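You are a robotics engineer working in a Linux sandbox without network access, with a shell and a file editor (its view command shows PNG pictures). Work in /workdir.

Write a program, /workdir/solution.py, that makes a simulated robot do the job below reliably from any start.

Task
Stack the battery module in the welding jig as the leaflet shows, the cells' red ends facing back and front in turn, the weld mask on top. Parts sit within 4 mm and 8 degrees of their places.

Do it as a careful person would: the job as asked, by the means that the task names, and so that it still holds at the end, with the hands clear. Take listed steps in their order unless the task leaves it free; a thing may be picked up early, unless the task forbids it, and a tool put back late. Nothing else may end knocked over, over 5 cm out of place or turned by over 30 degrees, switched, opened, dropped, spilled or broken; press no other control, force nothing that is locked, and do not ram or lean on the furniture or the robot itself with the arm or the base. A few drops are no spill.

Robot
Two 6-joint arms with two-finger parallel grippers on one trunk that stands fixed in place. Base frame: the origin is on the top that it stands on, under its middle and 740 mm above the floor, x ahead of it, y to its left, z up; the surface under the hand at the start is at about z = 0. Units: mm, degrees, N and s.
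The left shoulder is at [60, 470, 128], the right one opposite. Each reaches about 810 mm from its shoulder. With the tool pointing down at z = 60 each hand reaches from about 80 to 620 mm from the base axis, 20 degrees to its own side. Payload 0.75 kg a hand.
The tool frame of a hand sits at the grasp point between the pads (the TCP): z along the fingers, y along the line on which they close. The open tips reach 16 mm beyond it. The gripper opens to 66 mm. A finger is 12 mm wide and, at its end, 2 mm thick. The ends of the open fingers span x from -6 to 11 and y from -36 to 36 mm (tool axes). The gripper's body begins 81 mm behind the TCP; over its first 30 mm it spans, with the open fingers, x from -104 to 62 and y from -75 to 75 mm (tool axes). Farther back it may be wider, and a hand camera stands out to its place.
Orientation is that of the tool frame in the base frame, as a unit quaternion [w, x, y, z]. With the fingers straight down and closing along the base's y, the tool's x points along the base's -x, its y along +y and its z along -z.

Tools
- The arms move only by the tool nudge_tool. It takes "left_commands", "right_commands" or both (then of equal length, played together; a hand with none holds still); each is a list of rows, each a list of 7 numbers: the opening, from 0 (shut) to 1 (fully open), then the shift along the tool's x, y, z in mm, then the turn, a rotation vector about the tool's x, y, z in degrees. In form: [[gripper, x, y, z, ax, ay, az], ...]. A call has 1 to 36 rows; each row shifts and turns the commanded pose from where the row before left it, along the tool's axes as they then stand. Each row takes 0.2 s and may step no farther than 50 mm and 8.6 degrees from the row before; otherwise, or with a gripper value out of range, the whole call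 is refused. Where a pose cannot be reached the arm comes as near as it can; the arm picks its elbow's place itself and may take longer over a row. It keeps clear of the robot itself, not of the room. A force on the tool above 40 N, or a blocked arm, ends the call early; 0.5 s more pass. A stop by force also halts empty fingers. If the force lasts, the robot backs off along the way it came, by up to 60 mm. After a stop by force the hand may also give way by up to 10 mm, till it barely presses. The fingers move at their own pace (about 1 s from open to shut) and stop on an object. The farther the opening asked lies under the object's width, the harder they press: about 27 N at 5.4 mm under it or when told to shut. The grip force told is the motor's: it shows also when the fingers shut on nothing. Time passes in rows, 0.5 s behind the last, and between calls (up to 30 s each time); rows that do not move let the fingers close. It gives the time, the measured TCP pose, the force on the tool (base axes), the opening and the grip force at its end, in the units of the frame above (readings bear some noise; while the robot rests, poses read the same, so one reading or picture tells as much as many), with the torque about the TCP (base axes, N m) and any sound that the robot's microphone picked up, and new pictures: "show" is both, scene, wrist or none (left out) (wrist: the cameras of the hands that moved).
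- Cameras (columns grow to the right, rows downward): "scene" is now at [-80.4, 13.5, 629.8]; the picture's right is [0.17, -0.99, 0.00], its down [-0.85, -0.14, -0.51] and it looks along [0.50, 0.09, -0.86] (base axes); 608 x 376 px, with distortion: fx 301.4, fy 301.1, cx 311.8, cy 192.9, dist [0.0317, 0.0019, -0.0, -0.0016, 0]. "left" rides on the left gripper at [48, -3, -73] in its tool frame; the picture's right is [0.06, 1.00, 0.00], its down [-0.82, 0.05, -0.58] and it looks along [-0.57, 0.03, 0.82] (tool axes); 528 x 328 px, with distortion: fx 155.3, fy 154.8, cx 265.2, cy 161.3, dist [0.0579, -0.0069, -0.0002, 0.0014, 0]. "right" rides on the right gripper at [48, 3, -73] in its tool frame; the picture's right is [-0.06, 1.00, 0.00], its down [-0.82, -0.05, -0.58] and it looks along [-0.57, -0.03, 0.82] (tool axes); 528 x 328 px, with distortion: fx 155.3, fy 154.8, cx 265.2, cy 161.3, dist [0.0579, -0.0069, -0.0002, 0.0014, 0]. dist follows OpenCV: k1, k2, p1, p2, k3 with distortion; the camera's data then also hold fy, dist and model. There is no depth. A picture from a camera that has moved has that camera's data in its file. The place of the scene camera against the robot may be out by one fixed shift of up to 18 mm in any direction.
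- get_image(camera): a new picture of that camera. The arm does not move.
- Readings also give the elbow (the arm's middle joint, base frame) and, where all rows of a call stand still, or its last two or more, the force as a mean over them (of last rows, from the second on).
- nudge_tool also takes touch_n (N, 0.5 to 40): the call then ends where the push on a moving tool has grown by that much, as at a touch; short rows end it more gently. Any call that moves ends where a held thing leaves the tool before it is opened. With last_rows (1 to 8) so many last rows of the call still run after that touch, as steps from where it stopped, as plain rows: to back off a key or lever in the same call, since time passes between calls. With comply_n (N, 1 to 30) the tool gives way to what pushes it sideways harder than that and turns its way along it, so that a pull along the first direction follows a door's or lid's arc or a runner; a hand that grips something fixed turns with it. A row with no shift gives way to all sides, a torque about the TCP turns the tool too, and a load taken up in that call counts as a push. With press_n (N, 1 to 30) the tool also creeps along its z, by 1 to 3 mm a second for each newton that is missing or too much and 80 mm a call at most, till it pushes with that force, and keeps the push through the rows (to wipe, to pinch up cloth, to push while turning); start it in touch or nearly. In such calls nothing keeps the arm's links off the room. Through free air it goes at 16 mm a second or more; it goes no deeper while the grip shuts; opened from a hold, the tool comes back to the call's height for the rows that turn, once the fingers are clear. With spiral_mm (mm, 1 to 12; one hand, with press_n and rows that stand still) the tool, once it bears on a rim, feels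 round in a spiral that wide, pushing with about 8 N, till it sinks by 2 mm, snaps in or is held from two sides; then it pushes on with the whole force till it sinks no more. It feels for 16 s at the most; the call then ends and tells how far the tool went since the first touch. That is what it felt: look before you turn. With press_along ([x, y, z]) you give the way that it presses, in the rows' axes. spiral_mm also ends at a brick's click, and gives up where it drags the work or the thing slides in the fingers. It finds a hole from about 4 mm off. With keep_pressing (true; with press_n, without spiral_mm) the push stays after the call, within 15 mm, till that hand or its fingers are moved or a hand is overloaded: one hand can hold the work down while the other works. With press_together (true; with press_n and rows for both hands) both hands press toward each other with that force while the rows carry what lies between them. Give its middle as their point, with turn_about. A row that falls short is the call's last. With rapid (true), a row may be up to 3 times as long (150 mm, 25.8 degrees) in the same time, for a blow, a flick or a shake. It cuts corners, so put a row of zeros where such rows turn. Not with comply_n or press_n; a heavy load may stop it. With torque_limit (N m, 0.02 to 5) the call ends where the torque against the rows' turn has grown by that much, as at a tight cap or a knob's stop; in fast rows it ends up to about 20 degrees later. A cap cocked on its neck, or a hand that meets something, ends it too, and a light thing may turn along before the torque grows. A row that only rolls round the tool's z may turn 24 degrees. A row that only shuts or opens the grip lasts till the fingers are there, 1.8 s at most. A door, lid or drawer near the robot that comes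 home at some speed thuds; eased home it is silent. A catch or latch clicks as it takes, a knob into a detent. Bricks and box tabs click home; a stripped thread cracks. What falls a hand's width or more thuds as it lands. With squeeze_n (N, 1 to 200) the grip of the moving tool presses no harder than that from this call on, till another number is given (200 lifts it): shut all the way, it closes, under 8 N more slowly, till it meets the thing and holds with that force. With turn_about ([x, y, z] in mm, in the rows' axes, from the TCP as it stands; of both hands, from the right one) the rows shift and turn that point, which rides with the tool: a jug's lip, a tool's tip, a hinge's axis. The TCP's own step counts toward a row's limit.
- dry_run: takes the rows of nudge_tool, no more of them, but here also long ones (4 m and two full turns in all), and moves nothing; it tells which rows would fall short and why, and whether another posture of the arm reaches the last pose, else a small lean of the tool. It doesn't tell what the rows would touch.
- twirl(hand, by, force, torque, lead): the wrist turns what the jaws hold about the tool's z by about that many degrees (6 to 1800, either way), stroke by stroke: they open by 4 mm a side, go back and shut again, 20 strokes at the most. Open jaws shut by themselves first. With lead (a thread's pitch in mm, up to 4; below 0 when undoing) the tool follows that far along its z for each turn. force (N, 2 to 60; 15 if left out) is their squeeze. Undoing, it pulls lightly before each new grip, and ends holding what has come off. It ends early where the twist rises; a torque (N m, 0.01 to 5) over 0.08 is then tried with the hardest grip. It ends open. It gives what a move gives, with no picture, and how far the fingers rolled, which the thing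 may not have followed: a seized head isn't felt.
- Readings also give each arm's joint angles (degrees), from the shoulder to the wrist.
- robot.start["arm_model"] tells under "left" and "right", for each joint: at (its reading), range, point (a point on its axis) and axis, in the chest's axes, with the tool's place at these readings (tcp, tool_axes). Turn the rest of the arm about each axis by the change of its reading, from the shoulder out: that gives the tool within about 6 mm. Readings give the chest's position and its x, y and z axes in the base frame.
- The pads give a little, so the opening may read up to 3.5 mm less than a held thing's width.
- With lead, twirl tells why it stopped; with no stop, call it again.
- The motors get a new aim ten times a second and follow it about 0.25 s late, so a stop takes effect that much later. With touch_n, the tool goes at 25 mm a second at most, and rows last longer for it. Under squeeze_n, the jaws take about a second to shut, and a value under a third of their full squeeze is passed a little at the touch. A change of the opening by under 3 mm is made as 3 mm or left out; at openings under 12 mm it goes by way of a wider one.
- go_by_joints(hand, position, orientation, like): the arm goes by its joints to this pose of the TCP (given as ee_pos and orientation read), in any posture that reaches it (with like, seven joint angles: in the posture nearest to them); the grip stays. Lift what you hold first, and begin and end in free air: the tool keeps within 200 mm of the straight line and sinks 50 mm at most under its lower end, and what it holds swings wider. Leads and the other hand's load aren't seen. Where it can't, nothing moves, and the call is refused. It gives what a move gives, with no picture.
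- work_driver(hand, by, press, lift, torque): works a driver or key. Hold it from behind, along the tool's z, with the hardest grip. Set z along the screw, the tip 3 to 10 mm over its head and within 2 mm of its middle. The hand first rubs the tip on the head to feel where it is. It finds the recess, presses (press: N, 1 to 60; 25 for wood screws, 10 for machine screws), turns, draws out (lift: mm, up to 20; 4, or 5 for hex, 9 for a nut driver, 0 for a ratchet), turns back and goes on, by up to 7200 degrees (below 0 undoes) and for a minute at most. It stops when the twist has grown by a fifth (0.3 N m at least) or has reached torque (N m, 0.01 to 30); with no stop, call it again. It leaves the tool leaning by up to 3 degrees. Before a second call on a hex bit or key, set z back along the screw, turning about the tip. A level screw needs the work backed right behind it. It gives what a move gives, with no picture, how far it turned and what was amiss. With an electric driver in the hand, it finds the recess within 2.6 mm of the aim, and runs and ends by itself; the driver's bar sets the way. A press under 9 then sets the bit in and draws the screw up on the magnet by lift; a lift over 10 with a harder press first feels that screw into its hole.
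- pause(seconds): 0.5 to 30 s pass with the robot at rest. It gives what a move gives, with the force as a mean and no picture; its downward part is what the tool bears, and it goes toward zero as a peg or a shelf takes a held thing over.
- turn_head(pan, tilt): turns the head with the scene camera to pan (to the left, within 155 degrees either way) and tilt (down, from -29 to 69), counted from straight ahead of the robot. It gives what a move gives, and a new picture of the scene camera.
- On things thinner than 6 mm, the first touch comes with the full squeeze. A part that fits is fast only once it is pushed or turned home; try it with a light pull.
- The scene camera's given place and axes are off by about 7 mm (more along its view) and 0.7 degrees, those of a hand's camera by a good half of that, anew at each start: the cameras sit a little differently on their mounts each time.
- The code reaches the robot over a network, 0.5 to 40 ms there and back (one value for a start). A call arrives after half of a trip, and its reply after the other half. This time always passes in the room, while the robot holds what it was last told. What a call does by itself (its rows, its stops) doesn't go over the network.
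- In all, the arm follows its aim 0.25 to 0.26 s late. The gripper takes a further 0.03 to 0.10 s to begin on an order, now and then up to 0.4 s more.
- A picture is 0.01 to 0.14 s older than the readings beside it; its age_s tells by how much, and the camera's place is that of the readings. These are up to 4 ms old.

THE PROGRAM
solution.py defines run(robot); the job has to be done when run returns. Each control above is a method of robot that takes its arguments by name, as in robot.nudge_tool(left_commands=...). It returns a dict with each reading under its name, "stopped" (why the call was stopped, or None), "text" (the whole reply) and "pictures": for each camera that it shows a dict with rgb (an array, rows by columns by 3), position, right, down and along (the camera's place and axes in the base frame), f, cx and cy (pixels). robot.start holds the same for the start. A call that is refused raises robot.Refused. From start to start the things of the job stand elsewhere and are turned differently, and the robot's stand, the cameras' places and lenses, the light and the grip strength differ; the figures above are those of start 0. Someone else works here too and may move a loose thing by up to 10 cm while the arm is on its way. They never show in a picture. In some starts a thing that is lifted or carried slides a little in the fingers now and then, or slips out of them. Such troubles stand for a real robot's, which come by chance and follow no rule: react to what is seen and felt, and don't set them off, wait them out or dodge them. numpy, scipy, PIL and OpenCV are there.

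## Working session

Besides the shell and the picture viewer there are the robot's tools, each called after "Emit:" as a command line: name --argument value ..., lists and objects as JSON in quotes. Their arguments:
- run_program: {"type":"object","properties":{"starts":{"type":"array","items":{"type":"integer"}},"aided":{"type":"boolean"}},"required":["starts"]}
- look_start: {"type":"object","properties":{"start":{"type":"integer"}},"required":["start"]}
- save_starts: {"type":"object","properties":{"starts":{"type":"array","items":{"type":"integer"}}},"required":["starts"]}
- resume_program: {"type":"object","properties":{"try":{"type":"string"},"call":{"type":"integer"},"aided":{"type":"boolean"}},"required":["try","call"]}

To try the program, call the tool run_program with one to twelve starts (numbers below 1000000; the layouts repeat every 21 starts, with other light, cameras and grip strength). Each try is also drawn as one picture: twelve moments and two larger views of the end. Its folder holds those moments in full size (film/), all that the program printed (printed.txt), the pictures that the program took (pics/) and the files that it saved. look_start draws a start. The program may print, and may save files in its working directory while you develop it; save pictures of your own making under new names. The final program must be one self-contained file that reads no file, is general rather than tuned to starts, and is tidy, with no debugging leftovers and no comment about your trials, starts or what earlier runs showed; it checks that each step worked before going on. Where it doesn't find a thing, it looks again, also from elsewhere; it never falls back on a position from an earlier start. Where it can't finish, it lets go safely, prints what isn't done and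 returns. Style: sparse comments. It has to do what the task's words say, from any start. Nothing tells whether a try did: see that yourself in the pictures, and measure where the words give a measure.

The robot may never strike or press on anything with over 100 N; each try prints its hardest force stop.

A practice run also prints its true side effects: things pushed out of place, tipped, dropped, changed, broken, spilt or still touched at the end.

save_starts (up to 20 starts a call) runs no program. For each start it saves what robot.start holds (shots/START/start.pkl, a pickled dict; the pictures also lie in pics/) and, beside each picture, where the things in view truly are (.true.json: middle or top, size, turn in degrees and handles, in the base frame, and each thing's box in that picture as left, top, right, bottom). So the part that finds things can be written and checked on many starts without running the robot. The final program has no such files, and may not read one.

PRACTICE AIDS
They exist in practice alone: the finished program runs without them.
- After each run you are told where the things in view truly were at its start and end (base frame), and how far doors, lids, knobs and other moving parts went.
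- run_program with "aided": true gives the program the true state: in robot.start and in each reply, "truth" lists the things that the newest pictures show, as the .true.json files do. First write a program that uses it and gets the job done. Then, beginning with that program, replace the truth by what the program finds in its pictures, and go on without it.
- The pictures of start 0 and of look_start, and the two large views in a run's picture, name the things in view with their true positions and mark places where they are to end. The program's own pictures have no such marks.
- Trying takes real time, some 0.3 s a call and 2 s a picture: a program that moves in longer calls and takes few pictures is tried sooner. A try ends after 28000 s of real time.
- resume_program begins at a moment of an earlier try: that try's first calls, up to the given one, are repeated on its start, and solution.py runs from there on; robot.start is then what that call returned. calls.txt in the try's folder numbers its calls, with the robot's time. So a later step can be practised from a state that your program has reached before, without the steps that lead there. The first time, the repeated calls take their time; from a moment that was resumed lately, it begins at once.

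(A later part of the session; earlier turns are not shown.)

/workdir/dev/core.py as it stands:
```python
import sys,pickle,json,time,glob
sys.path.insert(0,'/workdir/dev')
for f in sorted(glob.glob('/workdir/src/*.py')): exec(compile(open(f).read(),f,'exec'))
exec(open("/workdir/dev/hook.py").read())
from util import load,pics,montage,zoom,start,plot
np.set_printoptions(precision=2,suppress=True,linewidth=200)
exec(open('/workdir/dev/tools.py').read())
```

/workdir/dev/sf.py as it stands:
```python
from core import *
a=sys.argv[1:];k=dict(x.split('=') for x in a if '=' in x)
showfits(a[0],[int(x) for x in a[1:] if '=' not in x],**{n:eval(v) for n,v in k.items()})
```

```bash
cd /workdir && cat > dev/n.sh <<'EOF'
# n.sh run from to [exclude-regex]
awk -v a=${2:-0} -v b=${3:-99999} '$1+0>=a && $1+0<=b && $1 ~ /^[0-9]+$/' /workdir/runs/$1/notes.txt | grep -vE "${4:- try |  fit }" | sed -E 's/  +/ /g; s/\[ /[/g; s/ \]/]/g' | cut -c1-${W:-130}
EOF
bash dev/n.sh 015_start21 0 999 " try |  fit |checkp|grip miss|width|peck" | head -90
```

```text
3 jig 0.52 252.94
3 sweep tray 0.60 [414. 400. 0. 0. 0. 0.]
3 sweep rack 0.78 [405. -212. 0. 0. 0. 0.]
3 sweep carrier 0.99 [168. -305. 0. 0. 0. -76.]
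3 sweep mask 1.00 [222. 430. 0. 0. 0. 168.]
13 offsets left 5 [0.4 -0.2 -0.2 -1.1 -0.8 0.9] [250.6 70.6 -0.1 -0. -0. -0.1]
24 offsets right 5 [0.7 -0. -0.5 -2.2 0.1 -2.3] [248.7 67.9 -0.2 -0. -0. -0.2]
26 leads link 1.00 [255. -182.] link 0.94 [435. 16.] link 0.92 [195. -581.] link 0.91 [618. -209.] link 0.88 [423. -89.] link 0.75
28 confirm link 0.66 108.71 0.89 [260.4 -183.2 0. 0. 0. 35.4]
31 confirm link 0.60 121.97 0.79 [433.5 11.9 0. 0. 0. 139.9]
34 confirm link 0.21 78.43 0.43 [224.6 -623.1 0. 0. 0. 1.4]
34 confirm link 0.15 117.36 0.14 [184.9 -551.7 0. 0. 0. 89.]
36 confirm link 0.39 78.11 0.23 [612.8 -202.3 0. 0. 0. 75.2]
36 confirm link 0.20 75.82 0.03 [594.4 -202.2 0. 0. 0. 76.8]
38 confirm link 0.60 122.30 0.67 [418.5 -83.7 0. 0. 0. 49.5]
41 confirm black link 0.69 107.02 1.00 [128.4 356.1 0. 0. 0. 168.3]
44 confirm link 0.17 103.13 0.37 [595. -554.6 0. 0. 0. -0.3]
44 confirm link 0.20 107.50 0.46 [568.1 -537.7 0. 0. 0. 89.7]
46 confirm red link 0.58 91.17 1.00 [611.8 -207.7 0. 0. 0. 75.6]
49 leads link 1.00 [318. 46.] link 0.45 [489. 13.] link 0.42 [312. 10.] link 0.36 [486. 73.] link 0.23 [321. 79.] link 0.18 [486. 
51 confirm link 0.67 97.79 0.86 [317.9 41.1 0. 0. 0. 163.1]
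55 confirm link 0.60 39.03 0.63 [317.7 41.9 0. 0. 0. 162.9]
55 carry plate right 3.91 [0. -64.6 12. 0. 0. 0.] lean 0.00 3 0.00
76 entry 58.60 0 -5.60 [-0.2 -0.6 -0. 0.2 -0.4 -0.1]
78 seat 0.10 [-0.8 -0.6 -0.1 -0.1 0.2 0.2]
82 placed plate True [-0.1 -0.4 0.1 -0.1 -0.1 -0.3]
82 carry plate left 5.03 [0. 64.6 12. 0. 0. 0.] lean 0.00 3 0.00
117 entry 58.60 0 -1.02 [-0.6 1.6 -0. 0.2 0.1 0.4]
128 entry 58.60 1 -0.22 [-1.5 2.5 -0. 0.4 0.1 0.1]
139 entry 58.60 2 -4.73 [-0.6 0.2 -0. 0.2 -0.2 -0.3]
141 seat 0.26 [-0.6 0.9 -0.3 0.3 0.2 0.]
145 placed plate True [-0. -0.5 -0.1 -0.1 -0. -0.2]
145 carry plate right 4.12 [0. -64.6 12. 0. 0. 0.] lean 0.00 3 0.00
168 entry 58.60 0 -3.69 [-1.1 -0.5 -0. 0.3 -0. 0.1]
170 seat -0.40 [-1.2 -0.9 0.4 -0.3 0.1 -0.]
174 placed plate True [-0.1 -0.2 -0.1 -0.3 -0.1 -0.2]
174 carry plate left 5.03 [0. 32.3 12. 0. 0. 0.] lean 0.00 3 0.00
201 entry 58.60 0 -4.54 [-0. 0.1 -0. -0.1 -0.2 0.1]
203 seat -0.11 [-1.2 1.2 0.1 0.3 0.4 -0.1]
207 placed plate True [-0.1 -0. 0. 0.2 -0.1 -0.2]
207 carry plate right 4.34 [0. -64.6 12. 0. 0. 0.] lean 0.00 3 0.00
230 entry 58.60 0 -4.97 [-0.6 -0.2 -0. 0. -0.1 0.1]
232 seat 0.42 [-0.4 -0. -0.4 -0.1 0.1 0.1]
236 placed plate True [0. 0.1 0.3 -0. 0. -0.2]
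236 carry plate left 5.02 [0. 0. 12. 0. 0. 0.] lean 0.00 3 0.00
260 entry 58.60 0 -0.43 [-2. 3.8 -0. 0.5 0.3 -0.3]
265 entry 58.60 1 -5.81 [-0.7 0.1 -0. 0.3 -0.3 0.1]
267 seat -0.39 [-1. 0.8 0.4 -0. 0.1 0.]
271 placed plate True [-0. -0.6 -0.2 -0.2 -0. 0.1]
271 carry plate right 5.82 [0. -32.3 12. 0. 0. 0.] lean 10.00 3 0.00
293 entry 58.60 0 -3.11 [0. -0.5 0. 0. -0.3 0.1]
295 seat -6.02 [11.4 -3.3 6. 0.2 -0.3 -0.9]
300 placed plate True [-0.9 5.2 -1.3 -2.7 -2.2 7.4]
300 carry plate left 4.78 [0. -32.3 12. 0. 0. 0.] lean 0.00 3 0.00
303 TROUBLE the plate is not where it should be
310 leads plate 0.57 [198. 22.] plate 0.28 [186. -17.]
312 confirm plate 0.40 64.22 0.78 [208.8 20.9 0. 0. 0. 162.9]
312 carry plate left 4.73 [0. -32.3 12. 0. 0. 0.] lean 0.00 3 0.00
314 TROUBLE the plate is not where it should be
315 carry plate right 6.07 [0. -32.3 12. 0. 0. 0.] lean 10.00 3 0.00
341 entry 58.60 0 -7.02 [0.1 1.5 -0. 0.5 0. -0.3]
343 seat -9.31 [2.2 1.3 9.3 0.1 -0. 0.2]
348 placed plate True [-4. -1.3 0.6 -4.4 -7.1 7.9]
348 carry plate left 4.73 [0. -32.3 12. 0. 0. 0.] lean 0.00 3 0.00
351 TROUBLE the plate is not where it should be
358 leads plate 0.72 [195. 13.] plate 0.39 [162. 25.]
361 confirm plate 0.30 66.82 0.62 [208.1 22.3 0. 0. 0. 8.5]
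361 confirm plate 0.04 68.45 0.27 [171.3 11.8 0. 0. 0. 31.7]
364 confirm plate 0.17 66.07 0.49 [189.1 -3.2 0. 0. 0. 98.5]
364 confirm plate 0.10 51.91 0.09 [203.1 50.5 0. 0. 0. 51.6]
366 leads plate 0.28 [288. 4.] plate 0.15 [252. -2.]
368 confirm plate 0.09 68.82 0.19 [295.8 -0.8 0. 0. 0. 116.4]
368 confirm plate 0.17 70.52 0.28 [278.4 33. 0. 0. 0. 119.7]
370 leads
373 leads
376 leads
379 leads
381 leads
383 leads
385 leads
387 leads
389 leads
392 leads plate 0.11 [318. 157.] plate 0.11 [333. 190.]
394 leads plate 0.27 [165. -32.] plate 0.22 [192. 34.]
400 leads
402 leads
404 leads plate 0.30 [282. 478.] plate 0.29 [279. 442.]
406 confirm plate 0.12 89.56 0.30 [292.8 500.4 0. 0. 0. 76.6]
406 confirm plate 0.07 91.98 0.29 [285.4 443.2 0. 0. 0. 107.4]
408 confirm plate 0.13 86.19 0.41 [255.7 405.8 0. 0. 0. 88.1]
```

```bash
cd /workdir && bash dev/n.sh 015_start21 278 300 "xxx"; bash dev/n.sh 015_start21 326 345 "xxx"
```

```text
278 try 2 [1.4 -0.4 2.4 0. -0.2 0.1]
279 try 3 [0.5 0.4 -0.2 0.1 -0. 0.2]
280 try 0 [-1.6 -1.1 -1.8 -0.1 0.2 -0.1]
281 try 1 [0.8 0.6 0.5 -0.1 -0.1 -0.]
281 grip miss [0.8 0.6 0.5 -0.1 -0.1 -0.]
282 width 1.90
284 fit 104 plate held 0.67 42 [1. 0.3 -0.2 0.3 -0.6 0.4] chi 1.03
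287 fit 105 plate held 0.45 43 [0.5 -0.2 -0.1 -0.2 -0.2 -0.] chi 1.10
287 fit 106 plate held 0.57 43 [3.1 -1. -0.9 -0.6 -1.7 0.] chi 1.26
287 fit 107 jig 0.63 352 [1.8 -0. 0.1 0.1 -0.2 0.] chi 2.15
289 fit 108 plate held 0.63 44 [0.4 -0.2 -0.2 -0.1 -0.2 -0.] chi 0.63
289 fit 109 jig 0.63 337 [0.2 0.1 0.2 0. 0.1 0.] chi 1.13
289 try 0 [0.8 -1.1 -5.8 -0.3 -0.5 0.1]
290 try 1 [-1.1 1.4 -0.4 0.1 -0.3 0.2]
291 try 2 [-0.8 -0.5 -2.4 -0.5 -0.3 0.2]
292 try 3 [-0.4 0.2 0.6 -0.2 -0.2 0.3]
292 peck True [-0.4 0.2 0.6 -0.2 -0.2 0.3]
293 entry 58.60 0 -3.11 [0. -0.5 0. 0. -0.3 0.1]
295 seat -6.02 [11.4 -3.3 6. 0.2 -0.3 -0.9]
299 fit 110 jig 0.59 284 [0.8 -0.1 0.6 -0. 0.1 0.] chi 2.46
299 fit 111 plate 0.14 51 [-0. 1. -0.1 -1.3 0. 1.2] chi 2.45
300 fit 112 jig 0.59 280 [0.2 0.2 0.3 0. 0.1 0.] chi 1.41
300 fit 113 plate 0.48 41 [-0.9 5.2 -1.3 -2.7 -2.2 7.4] chi 2.73
300 placed plate True [-0.9 5.2 -1.3 -2.7 -2.2 7.4]
300 carry plate left 4.78 [0. -32.3 12. 0. 0. 0.] lean 0.00 3 0.00
326 try 3 [-0.2 0.6 -0.8 0.1 0.2 -0.]
326 grip miss [-0.2 0.6 -0.8 0.1 0.2 -0.]
327 width 1.90
329 fit 126 plate held 0.63 43 [1.5 0.2 -0. 0.3 -0.7 0.3] chi 1.07
332 fit 127 plate held 0.32 43 [0.3 -0. -0.1 -0. -0.2 0.] chi 0.23
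332 fit 128 plate held 0.40 44 [6.8 1.3 -1.5 0.8 -4. 0.1] chi 1.82
332 fit 129 jig 0.63 353 [1.4 -0.2 -0.4 0. -0.1 0.] chi 1.95
334 fit 130 plate held 0.35 44 [0.4 0.1 -0.3 0.1 -0.2 0.1] chi 0.71
334 fit 131 plate held 0.40 46 [5. 0.8 -1.4 0.6 -2.9 0.4] chi 1.29
334 fit 132 jig 0.62 317 [-0.1 -0.1 0.3 0.1 0. 0.] chi 1.15
334 try 0 [4.7 1.6 -6.5 0.6 -2.7 -0.4]
335 try 1 [-1. 2. 0.1 0. 0.1 -0.1]
336 try 2 [-0.5 1.8 -0.2 0.2 0.2 0.1]
337 try 3 [-0.5 0.8 -0.3 0.1 0.2 0.1]
338 try 4 [-0.5 0.9 0.2 0.2 0.2 0.1]
339 try 5 [-1.4 -1.4 -2.8 -0.4 0.4 0.]
340 peck True [-0.5 -0.1 -0.6 -0. 0.2 0.1]
341 entry 58.60 0 -7.02 [0.1 1.5 -0. 0.5 0. -0.3]
343 seat -9.31 [2.2 1.3 9.3 0.1 -0. 0.2]
```

```bash
cd /workdir/dev && python sf.py 015_start21 104 106 108 126 128 131 s=4 "crop=(215,90,105,130)" cols=3
```

```text
(no output)
```

View /workdir/pics/a.png

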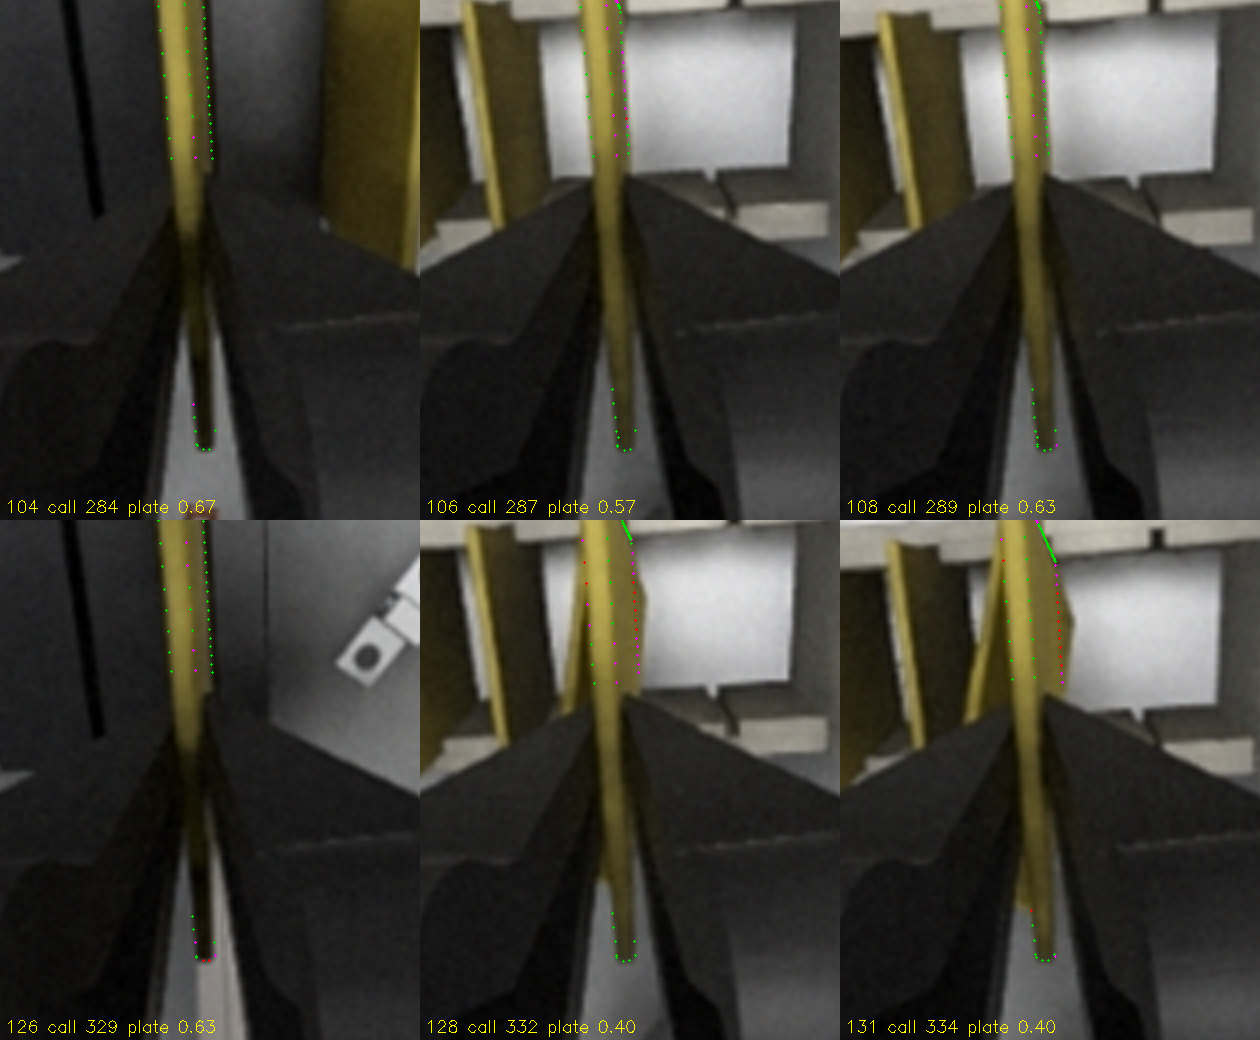

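```bash
cd /workdir && bash dev/n.sh 015_start23 50 999 " try |  fit |checkp|grip miss|width|peck|leads|confirm" | head -80; grep held runs/015_start23/notes.txt | awk '$1>200' | cut -c1-100 | sed -E 's/  +/ /g' | head -40
```

```text
88 carry plate right 3.27 [0. 64.6 12. 0. 0. 0.] lean 0.00 3 0.00
118 entry 58.60 0 0.84 [0.6 -2.1 0. -0.3 -0.4 0.5]
133 entry 58.60 1 -4.54 [1.4 -1.2 0. 0.3 0.1 0.4]
135 seat -7.90 [22.4 -5. 7.9 0.3 -1.5 -2.1]
139 placed plate True [0. -0.4 0.3 -0.5 -0. -3.1]
139 carry plate right 3.42 [0. 32.3 12. 0. 0. 0.] lean 0.00 3 0.00
169 entry 58.60 0 -5.62 [-0.6 -0.8 -0. 0.2 -0. -0.1]
171 seat 0.41 [-0.1 -0.9 -0.4 -0.2 0. 0.]
175 placed plate True [-0.1 -1. -0.3 -0.5 -0. -0.4]
175 carry plate right 3.59 [0. 0. 12. 0. 0. 0.] lean 0.00 3 0.00
200 entry 58.60 0 -0.60 [-0.8 -2.8 -0. -0.4 -0.2 0.]
208 entry 58.60 1 -4.76 [0. -0.5 -0. 0.2 0.1 0.1]
210 seat -0.25 [-0.7 -1. 0.3 -0.3 0.1 -0.]
214 placed plate True [-0.2 -0.5 -0.2 -0.4 -0.1 -0.4]
214 carry plate right 3.78 [0. -32.3 12. 0. 0. 0.] lean 0.00 3 0.00
232 entry 58.60 0 -4.55 [-0.8 -0.1 -0. 0.2 0. -0.1]
234 seat 0.03 [-0.5 -1.2 -0. -0.3 -0. 0.]
238 placed plate True [-0.1 -0.4 -0.1 -0.3 -0.1 -0.1]
238 carry plate right 4.00 [0. -64.6 12. 0. 0. 0.] lean 0.00 3 0.00
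257 entry 58.60 0 -6.29 [0.2 0.2 0. -0.1 0.1 0.4]
259 seat 0.14 [-1. -1.5 -0.1 -0.4 0.2 -0.1]
263 placed plate True [0. -0.3 0.2 -0.3 0.1 -0.]
263 carry cell left 4.23 [0. 80.8 12. 0. 0. 0.] lean 0.00 56 0.00
288 tipped [0.4 0.9 7.7 -0.7 -0. 0.2]
289 slid [4.3 -5.2 9.7 -1. -0.6 0.2]
290 entry 108 0 -22.94 [2. -4.9 0. -1.6 -0.3 -0.3]
298 tipped [-0.5 -0.1 -1.8 0.3 -0.6 0.]
299 slid [-3.1 -0.4 3.6 -0.4 -0.3 0.1]
300 entry 58.60 0 -18.02 [-0.2 0.2 -0. -0.3 -0.2 0.1]
302 seat 3.48 [-0.4 0.6 -3.5 0.4 0.1 -0.1]
303 seat 3.27 [-0.7 1.6 -3.3 0.9 0.2 -0.2]
304 seat 3.16 [-0.8 1.8 -3.2 0.9 0.2 -0.]
306 seat 2.96 [-0.8 1.2 -3. 0.1 0.2 0.]
308 seat 2.93 [-0.7 1.3 -2.9 0.3 0.2 0.]
310 seat -0.09 [-1. 2.6 0.1 0.8 0.2 -0.1]
314 placed cell True [0. -0.1 3.3 0.2 0.1 -0.2]
314 carry cell left 6.23 [0. 80.8 12. 0. 0. 0.] lean 0.00 56 0.00
332 tipped [-0.3 1.8 -2.7 0.7 0.2 -0.1]
333 slid [0.2 -4.1 1.3 0. -0.2 0.1]
334 entry 108 0 -16.82 [0.1 -1.4 0. -0.6 -0.2 -0.]
343 tipped [1.2 -0. -1.1 0.2 -0.1 0.2]
344 slid [-2.6 -1. 1.4 -0.4 -0.3 0.1]
345 entry 58.60 0 -15.72 [0.1 -0.3 0. -0.5 -0.2 0.1]
347 seat 3.45 [-0.5 4.1 -3.5 1.1 0.3 -0.1]
348 seat 3.41 [-0.5 4.6 -3.4 1.3 0.3 -0.]
349 seat 3.41 [-0.4 4.5 -3.4 1.3 0.3 -0.]
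351 seat 2.67 [-0.2 3.1 -2.7 0.6 0.1 0.1]
353 seat 2.38 [-0.1 2.7 -2.4 0.5 0.1 -0.]
355 seat 2.32 [0.1 2.3 -2.3 0.4 0.1 0.]
360 placed cell True [-0.1 -0.4 2.9 0.7 -0.1 -0.2]
360 carry cell left 3.90 [0. 16.1 12. 0. 0. 0.] lean 0.00 56 0.00
377 tipped [-0.6 -1.1 -0.6 0.2 0. -0.4]
378 slid [0.5 -4. -0.5 -0. -0. 0.1]
379 entry 102 0 -15.02 [-1.4 1.4 -0. -0.1 0. 0.3]
384 tipped [0.5 -1.3 0. -0.2 -0.4 -0.3]
385 slid [-4.1 -0.4 0.8 -0.2 -0.1 -0.2]
386 entry 58.60 0 -13.47 [-1.7 -0.2 -0. -0.2 0.2 -0.1]
388 seat 2.30 [-0.7 2.3 -2.3 0.5 0.1 -0.1]
389 seat 2.31 [-0.8 2.9 -2.3 0.9 0.1 -0.2]
390 seat 2.11 [-0.8 3.6 -2.1 1.3 0.2 -0.2]
392 seat 2.04 [-0.9 1. -2. -0.1 0.1 0.3]
394 seat 1.84 [-0.6 1.7 -1.8 0.3 0. 0.1]
396 seat 2.25 [-0.5 0.8 -2.3 0.6 0.1 0.]
401 placed cell True [0.1 0.1 2.3 0.1 0. -0.2]
401 carry cell left 7.40 [0. -48.4 12. 0. 0. 0.] lean 18.00 56 0.00
422 tipped [-0.9 -0.5 1.2 -0.5 -0.3 0.1]
423 slid [-0.2 -3.9 -4.4 0.5 0.1 0.1]
424 entry 102 0 -14.34 [0.1 0.4 0. -0.3 -0. 0.3]
431 tipped [0.1 -0.3 0.9 -0.1 -0.2 0.]
432 slid [-0.3 -0.1 0.8 -0.1 -0.2 0.4]
433 entry 58.60 0 -12.70 [-0.4 0. -0. 0.2 -0. -0.1]
435 seat 2.23 [0.2 0.3 -2.2 0.2 -0. -0.1]
436 seat 2.19 [-0.2 3.1 -2.2 0.7 -0.1 -0.1]
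437 seat 2.31 [-0.1 3. -2.3 1.3 0.1 0.]
439 seat 2.09 [-0.3 1.7 -2.1 -0.2 0.1 -0.]
441 seat 1.92 [0. 0.6 -1.9 0.3 -0.1 0.]
443 seat 2.24 [-0.2 0.6 -2.2 0.7 0.2 0.1]
448 placed cell True [0. 0.3 1.9 -0.1 0. 0.]
448 carry cell left 3.65 [0. 48.4 12. 0. 0. 180.] lean 0.00 56 0.00
465 tipped [1.2 0.8 -1.2 0.3 0.2 0.5]
202 fit 58 plate held 0.61 60 [-0.2 -0.2 -0. -0.1 0.1 0. ] chi 0.96
223 fit 66 plate held 0.69 59 [-1. -0. 0.3 0. 0.6 0.3] chi 0.81
226 fit 67 plate held 0.59 58 [ 0.1 -0.3 -0.2 -0.2 -0.1 -0. ] chi 1.41
228 fit 69 plate held 0.63 58 [-0. -0.2 -0.1 -0.1 -0. -0. ] chi 0.93
250 fit 77 plate held 0.69 59 [-1. -0. 0.3 0.1 0.7 0.3] chi 0.83
253 fit 78 plate held 0.61 60 [ 0.1 -0.3 0. -0.2 -0.1 -0.1] chi 1.23
255 fit 80 plate held 0.62 59 [-0.1 -0.2 0. -0.1 -0. -0. ] chi 1.06
279 fit 88 cell held 0.52 127 [ 0.1 0.7 -0.7 0.8 0. 0. ] chi 1.25
281 fit 89 cell held 0.43 127 [ 0.1 0. 0. -0.1 0. 0.1] chi 0.64
281 fit 90 cell held 0.43 127 [ 0.3 0.1 0.3 -0.1 -0.1 0.1] chi 0.45
283 fit 92 cell held 0.40 128 [ 0.1 0.2 0.1 0.1 -0. 0. ] chi 0.33
283 fit 93 cell held 0.41 128 [ 0.2 0.2 0.1 0.1 -0.1 0.1] chi 0.24
292 fit 95 cell held 0.28 98 [ 0.1 -0.4 1.3 -0. 0. -0.1] chi 2.57
292 fit 96 cell held 0.44 105 [-0.1 -5.7 3.9 -3.5 -0. -0.4] chi 1.31
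323 fit 104 cell held 0.57 82 [ 0.2 1.4 0.2 0.7 -0. 0. ] chi 0.71
325 fit 105 cell held 0.43 126 [ 0.3 -2.2 -0.2 -1.1 -0.1 0.1] chi 1.59
325 fit 106 cell held 0.43 125 [ 0.3 -2.7 0.1 -1.4 -0.1 0.1] chi 0.46
327 fit 108 cell held 0.43 124 [-0.1 0.1 -0.2 0.1 0. -0. ] chi 0.41
327 fit 109 cell held 0.43 125 [-0.2 0.1 -0.4 0.2 0.1 -0.1] chi 0.24
336 fit 111 cell held 0.50 99 [ 0.1 0.2 0. 0. -0.1 0. ] chi 0.42
371 fit 119 cell held 0.52 127 [-0. 0.3 -0.9 0.6 0.1 0.2] chi 1.32
373 fit 120 cell held 0.44 127 [ 0.1 0.9 -0. 0.4 0. 0.1] chi 1.31
373 fit 121 cell held 0.45 127 [ 0.1 1. 0.2 0.4 -0. 0.3] chi 0.53
375 fit 123 cell held 0.43 127 [ 0.1 -1.2 0.1 -0.7 -0. 0. ] chi 1.63
375 fit 124 cell held 0.43 127 [ 0.3 -1.3 0.3 -0.8 -0.1 0.1] chi 0.41
381 fit 126 cell held 0.42 100 [ 0.2 0.2 -0.3 0.2 -0.1 -0. ] chi 0.75
381 fit 127 cell held 0.43 100 [ 0.2 1.8 -0.9 1.2 -0.1 0. ] chi 0.44
414 fit 135 cell held 0.58 152 [ 0.3 0.8 -0.5 0.9 -0.2 -0.2] chi 1.06
416 fit 136 cell held 0.41 152 [ 0.2 0.5 0.3 0.1 -0.1 0. ] chi 1.38
416 fit 137 cell held 0.43 151 [ 0.6 0.7 0.9 -0.2 -0.3 0.2] chi 0.81
418 fit 139 cell held 0.37 149 [ 0. -0.4 0.2 -0.3 0. 0. ] chi 0.76
418 fit 140 cell held 0.41 150 [-1.2 -2.7 -0.3 -1.2 0.6 -0. ] chi 1.32
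426 fit 142 cell held 0.41 119 [-0. 0.2 -0.1 0.1 0. -0. ] chi 0.36
426 fit 143 cell held 0.41 117 [-0.1 0.6 -0.2 0.3 0. -0.1] chi 0.25
456 fit 151 cell held 0.61 127 [ 0.1 -0.7 -0.8 -0.5 0. 0.1] chi 1.05
459 fit 152 cell held 0.39 125 [-0.2 0.5 -1.7 0.9 0.1 0. ] chi 4.52
459 fit 153 cell held 0.53 125 [-0.4 0.8 -3.8 0.8 0.2 -0.2] chi 1.08
461 fit 155 cell held 0.52 125 [ 0.1 0.3 -0. 0.1 -0.1 -0. ] chi 0.45
469 fit 157 cell held 0.07 126 [ 0.1 -0.4 -0. -0.1 0.1 -0. ] chi 1.34
469 fit 158 cell held 0.52 113 [ 1.6 -22.9 9.5 -13.9 -0.9 0.2] chi 3.69
```

```bash
cd /workdir && bash dev/n.sh 015_start23 283 290 "xxx" | grep -v fit; bash dev/n.sh 015_start23 465 999 " try |  fit |checkp|leads|confirm";  echo; bash dev/n.sh 015_start24 0 999 " try |  fit |checkp|grip miss|width|peck|leads|confirm|seat|tipped|slid" | awk '$1>250' | head -50
```

```text
284 try 0 [1. -0.1 -4.9 0.4 0.1 -0.2]
285 try 1 [-0.4 -1.1 -0.6 -0.2 -0.2 -0.2]
285 try 0 [-0.4 -1.1 -5.6 -0.2 -0.2 -0.2]
286 try 1 [-1.2 -2.9 0.4 -0. -0.3 -0.2]
287 try 2 [-2.2 -3.8 6.2 -1.1 -0.3 -0.1]
288 tipped [0.4 0.9 7.7 -0.7 -0. 0.2]
289 slid [4.3 -5.2 9.7 -1. -0.6 0.2]
290 entry 108 0 -22.94 [2. -4.9 0. -1.6 -0.3 -0.3]
465 tipped [1.2 0.8 -1.2 0.3 0.2 0.5]
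466 slid [2.5 -0.5 -1.3 0.5 0.1 0.4]
467 entry 102 0 -3.25 [2.8 0.6 0. 0.9 -0. -0.1]
471 STOPPED stopped in row 2 (left hand): the force on the tool passed its limit at 40 N (the readings are from after the stop); t
471 TROUBLE the left arm stopped: stopped in row 2 (left hand): the force on the tool passed its limit at 40 N (the readings are f
484 peck True [0.5 0.2 -1.1 0.1 0.2 0.]
485 entry 15.00 0 -5.72 [0.4 0.2 0. -0.1 0.1 0.1]
487 seat 3.50 [0.1 1.2 -3.5 0.3 0.2 -0.]
488 seat 2.29 [-0.4 0.8 -2.3 0.3 0.3 0.]
489 seat 0.67 [-1.2 -1.4 -0.7 0.1 0.3 0.]
494 placed cell False [0. 0. 0. 0. 0. 0.]
494 Traceback (most recent call last):

254 entry 58.60 0 -1.40 [0.5 -1.8 0. -0.3 -0. -0.3]
268 entry 58.60 1 -0.87 [-1.5 -3.3 -0. -0.3 0.5 -0.6]
273 entry 58.60 2 -3.22 [-1.3 -1.4 -0. -0.4 -0.2 0.7]
279 placed plate True [-0.1 0.1 -0. 0.4 -0.1 0.1]
279 carry plate right 4.54 [0. -64.6 12. 0. 0. 0.] lean 0.00 3 0.00
299 entry 58.60 0 -5.43 [-0.2 -0.3 -0. -0.1 0. -0.1]
305 placed plate True [-0.1 0.6 -0.1 0.1 -0.1 -0.]
305 carry cell left 2.86 [0. 80.8 12. 0. 0. 0.] lean 0.00 56 0.00
325 entry 108 0 -14.70 [-0.3 -0.1 -0. -0.3 0.1 0.]
333 entry 58.60 0 -12.03 [-0.5 0.5 -0. 0.2 0.2 -0.2]
348 placed cell True [-0.2 0. 2.6 0.1 0.1 0.9]
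348 carry cell left 3.04 [0. 16.1 12. 0. 0. 0.] lean 0.00 56 0.00
369 entry 102 0 -16.37 [1.4 0.4 0. -0.1 -0. 0.]
377 entry 58.60 0 -13.21 [-0. 0.1 -0. -0.1 0.1 -0.]
389 placed cell True [0.1 -0.3 1. 0.1 0.2 -0.2]
389 carry cell left 4.80 [0. -48.4 12. 0. 0. 0.] lean 10.00 56 0.00
408 entry 102 0 -17.56 [1.1 -1. 0. -0.5 -0.3 -0.1]
419 entry 58.60 0 -10.64 [-0.5 0.4 -0. -0.1 0.2 -0.4]
431 placed cell True [-0. 0.6 1. -0.2 0.1 -0.2]
431 carry cell left 3.92 [0. 48.4 12. 0. 0. 180.] lean 0.00 56 0.00
441 STOPPED stopped in row 9 (left hand): the held thing left the tool; the commanded pose is now the measured one
441 TROUBLE the left arm stopped: stopped in row 9 (left hand): the held thing left the tool; the commanded pose is now the measur
508 carry cell left 4.04 [0. 48.4 12. 0. 0. 180.] lean 0.00 56 0.00
510 TROUBLE the cell is not where it should be
515 carry cell left 4.08 [0. 48.4 12. 0. 0. 180.] lean 0.00 56 0.00
537 entry 102 0 -19.25 [-0.6 -1.2 -0. -0.6 -0.2 -0.3]
546 entry 58.60 0 -11.27 [-0.4 1.2 -0. 0.2 -0.1 0.]
554 placed cell True [-0.3 0.3 1. -0.1 -0.3 0.4]
554 carry cell left 4.28 [0. -16.1 12. 0. 0. 180.] lean 0.00 56 0.00
577 entry 102 0 -20.22 [0.2 -2.5 0. -1. -0.3 -0.2]
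586 entry 58.60 0 -9.88 [-0.7 0.2 -0. 0.2 0.2 0.]
601 placed cell True [-0.2 0.2 1.8 -0. -0.2 0.3]
669 TROUBLE no cell was found
737 TROUBLE no cell was found
768 TROUBLE no hand can bring the cell to its place
769 TROUBLE no hand can bring the cell to its place
770 TROUBLE no hand can bring the cell to its place
771 TROUBLE no hand can bring the cell to its place
772 Traceback (most recent call last):
```

```bash
cd /workdir; ls; ls src dev runs; wc -l src/*.py
```

```text
build.py
dev
pics
runs
shots
solution.py
src
start0
dev:
an7.pkl
an7.py
an7b.py
an7c.py
an7d.py
ba0.py
ba1.py
core.py
d.py
ed.py
ex_lib.py
ex_lib2.py
fake.py
g_fing.py
g_jig.py
g_parts.py
hook.py
jig.pkl
kin.py
mkviews.py
n.sh
off.py
pall.sh
sf.py
t_dbg.py
t_links.py
t_plan.py
t_sweep.py
t_why.py
tools.py
util.py
views.pkl
x_fric.py
x_set.py
x_spiral.py

runs:
002_start8
003_start0
004_start18
005_start0
006_start10
007_start10
007_start17
008_start2
008_start3
009_start2
009_start9
010_start9
011_start9
012_start9
013_start2
013_start9
014_start2
014_start3
015_start21
015_start23
015_start24

src:
a_geom.py
b_shape.py
c_view.py
d_models.py
e_kin.py
f_arm.py
g_world.py
h_rig.py
i_job.py
   91 src/a_geom.py
   81 src/b_shape.py
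  236 src/c_view.py
  196 src/d_models.py
  116 src/e_kin.py
  236 src/f_arm.py
  210 src/g_world.py
  159 src/h_rig.py
  367 src/i_job.py
 1692 total
```

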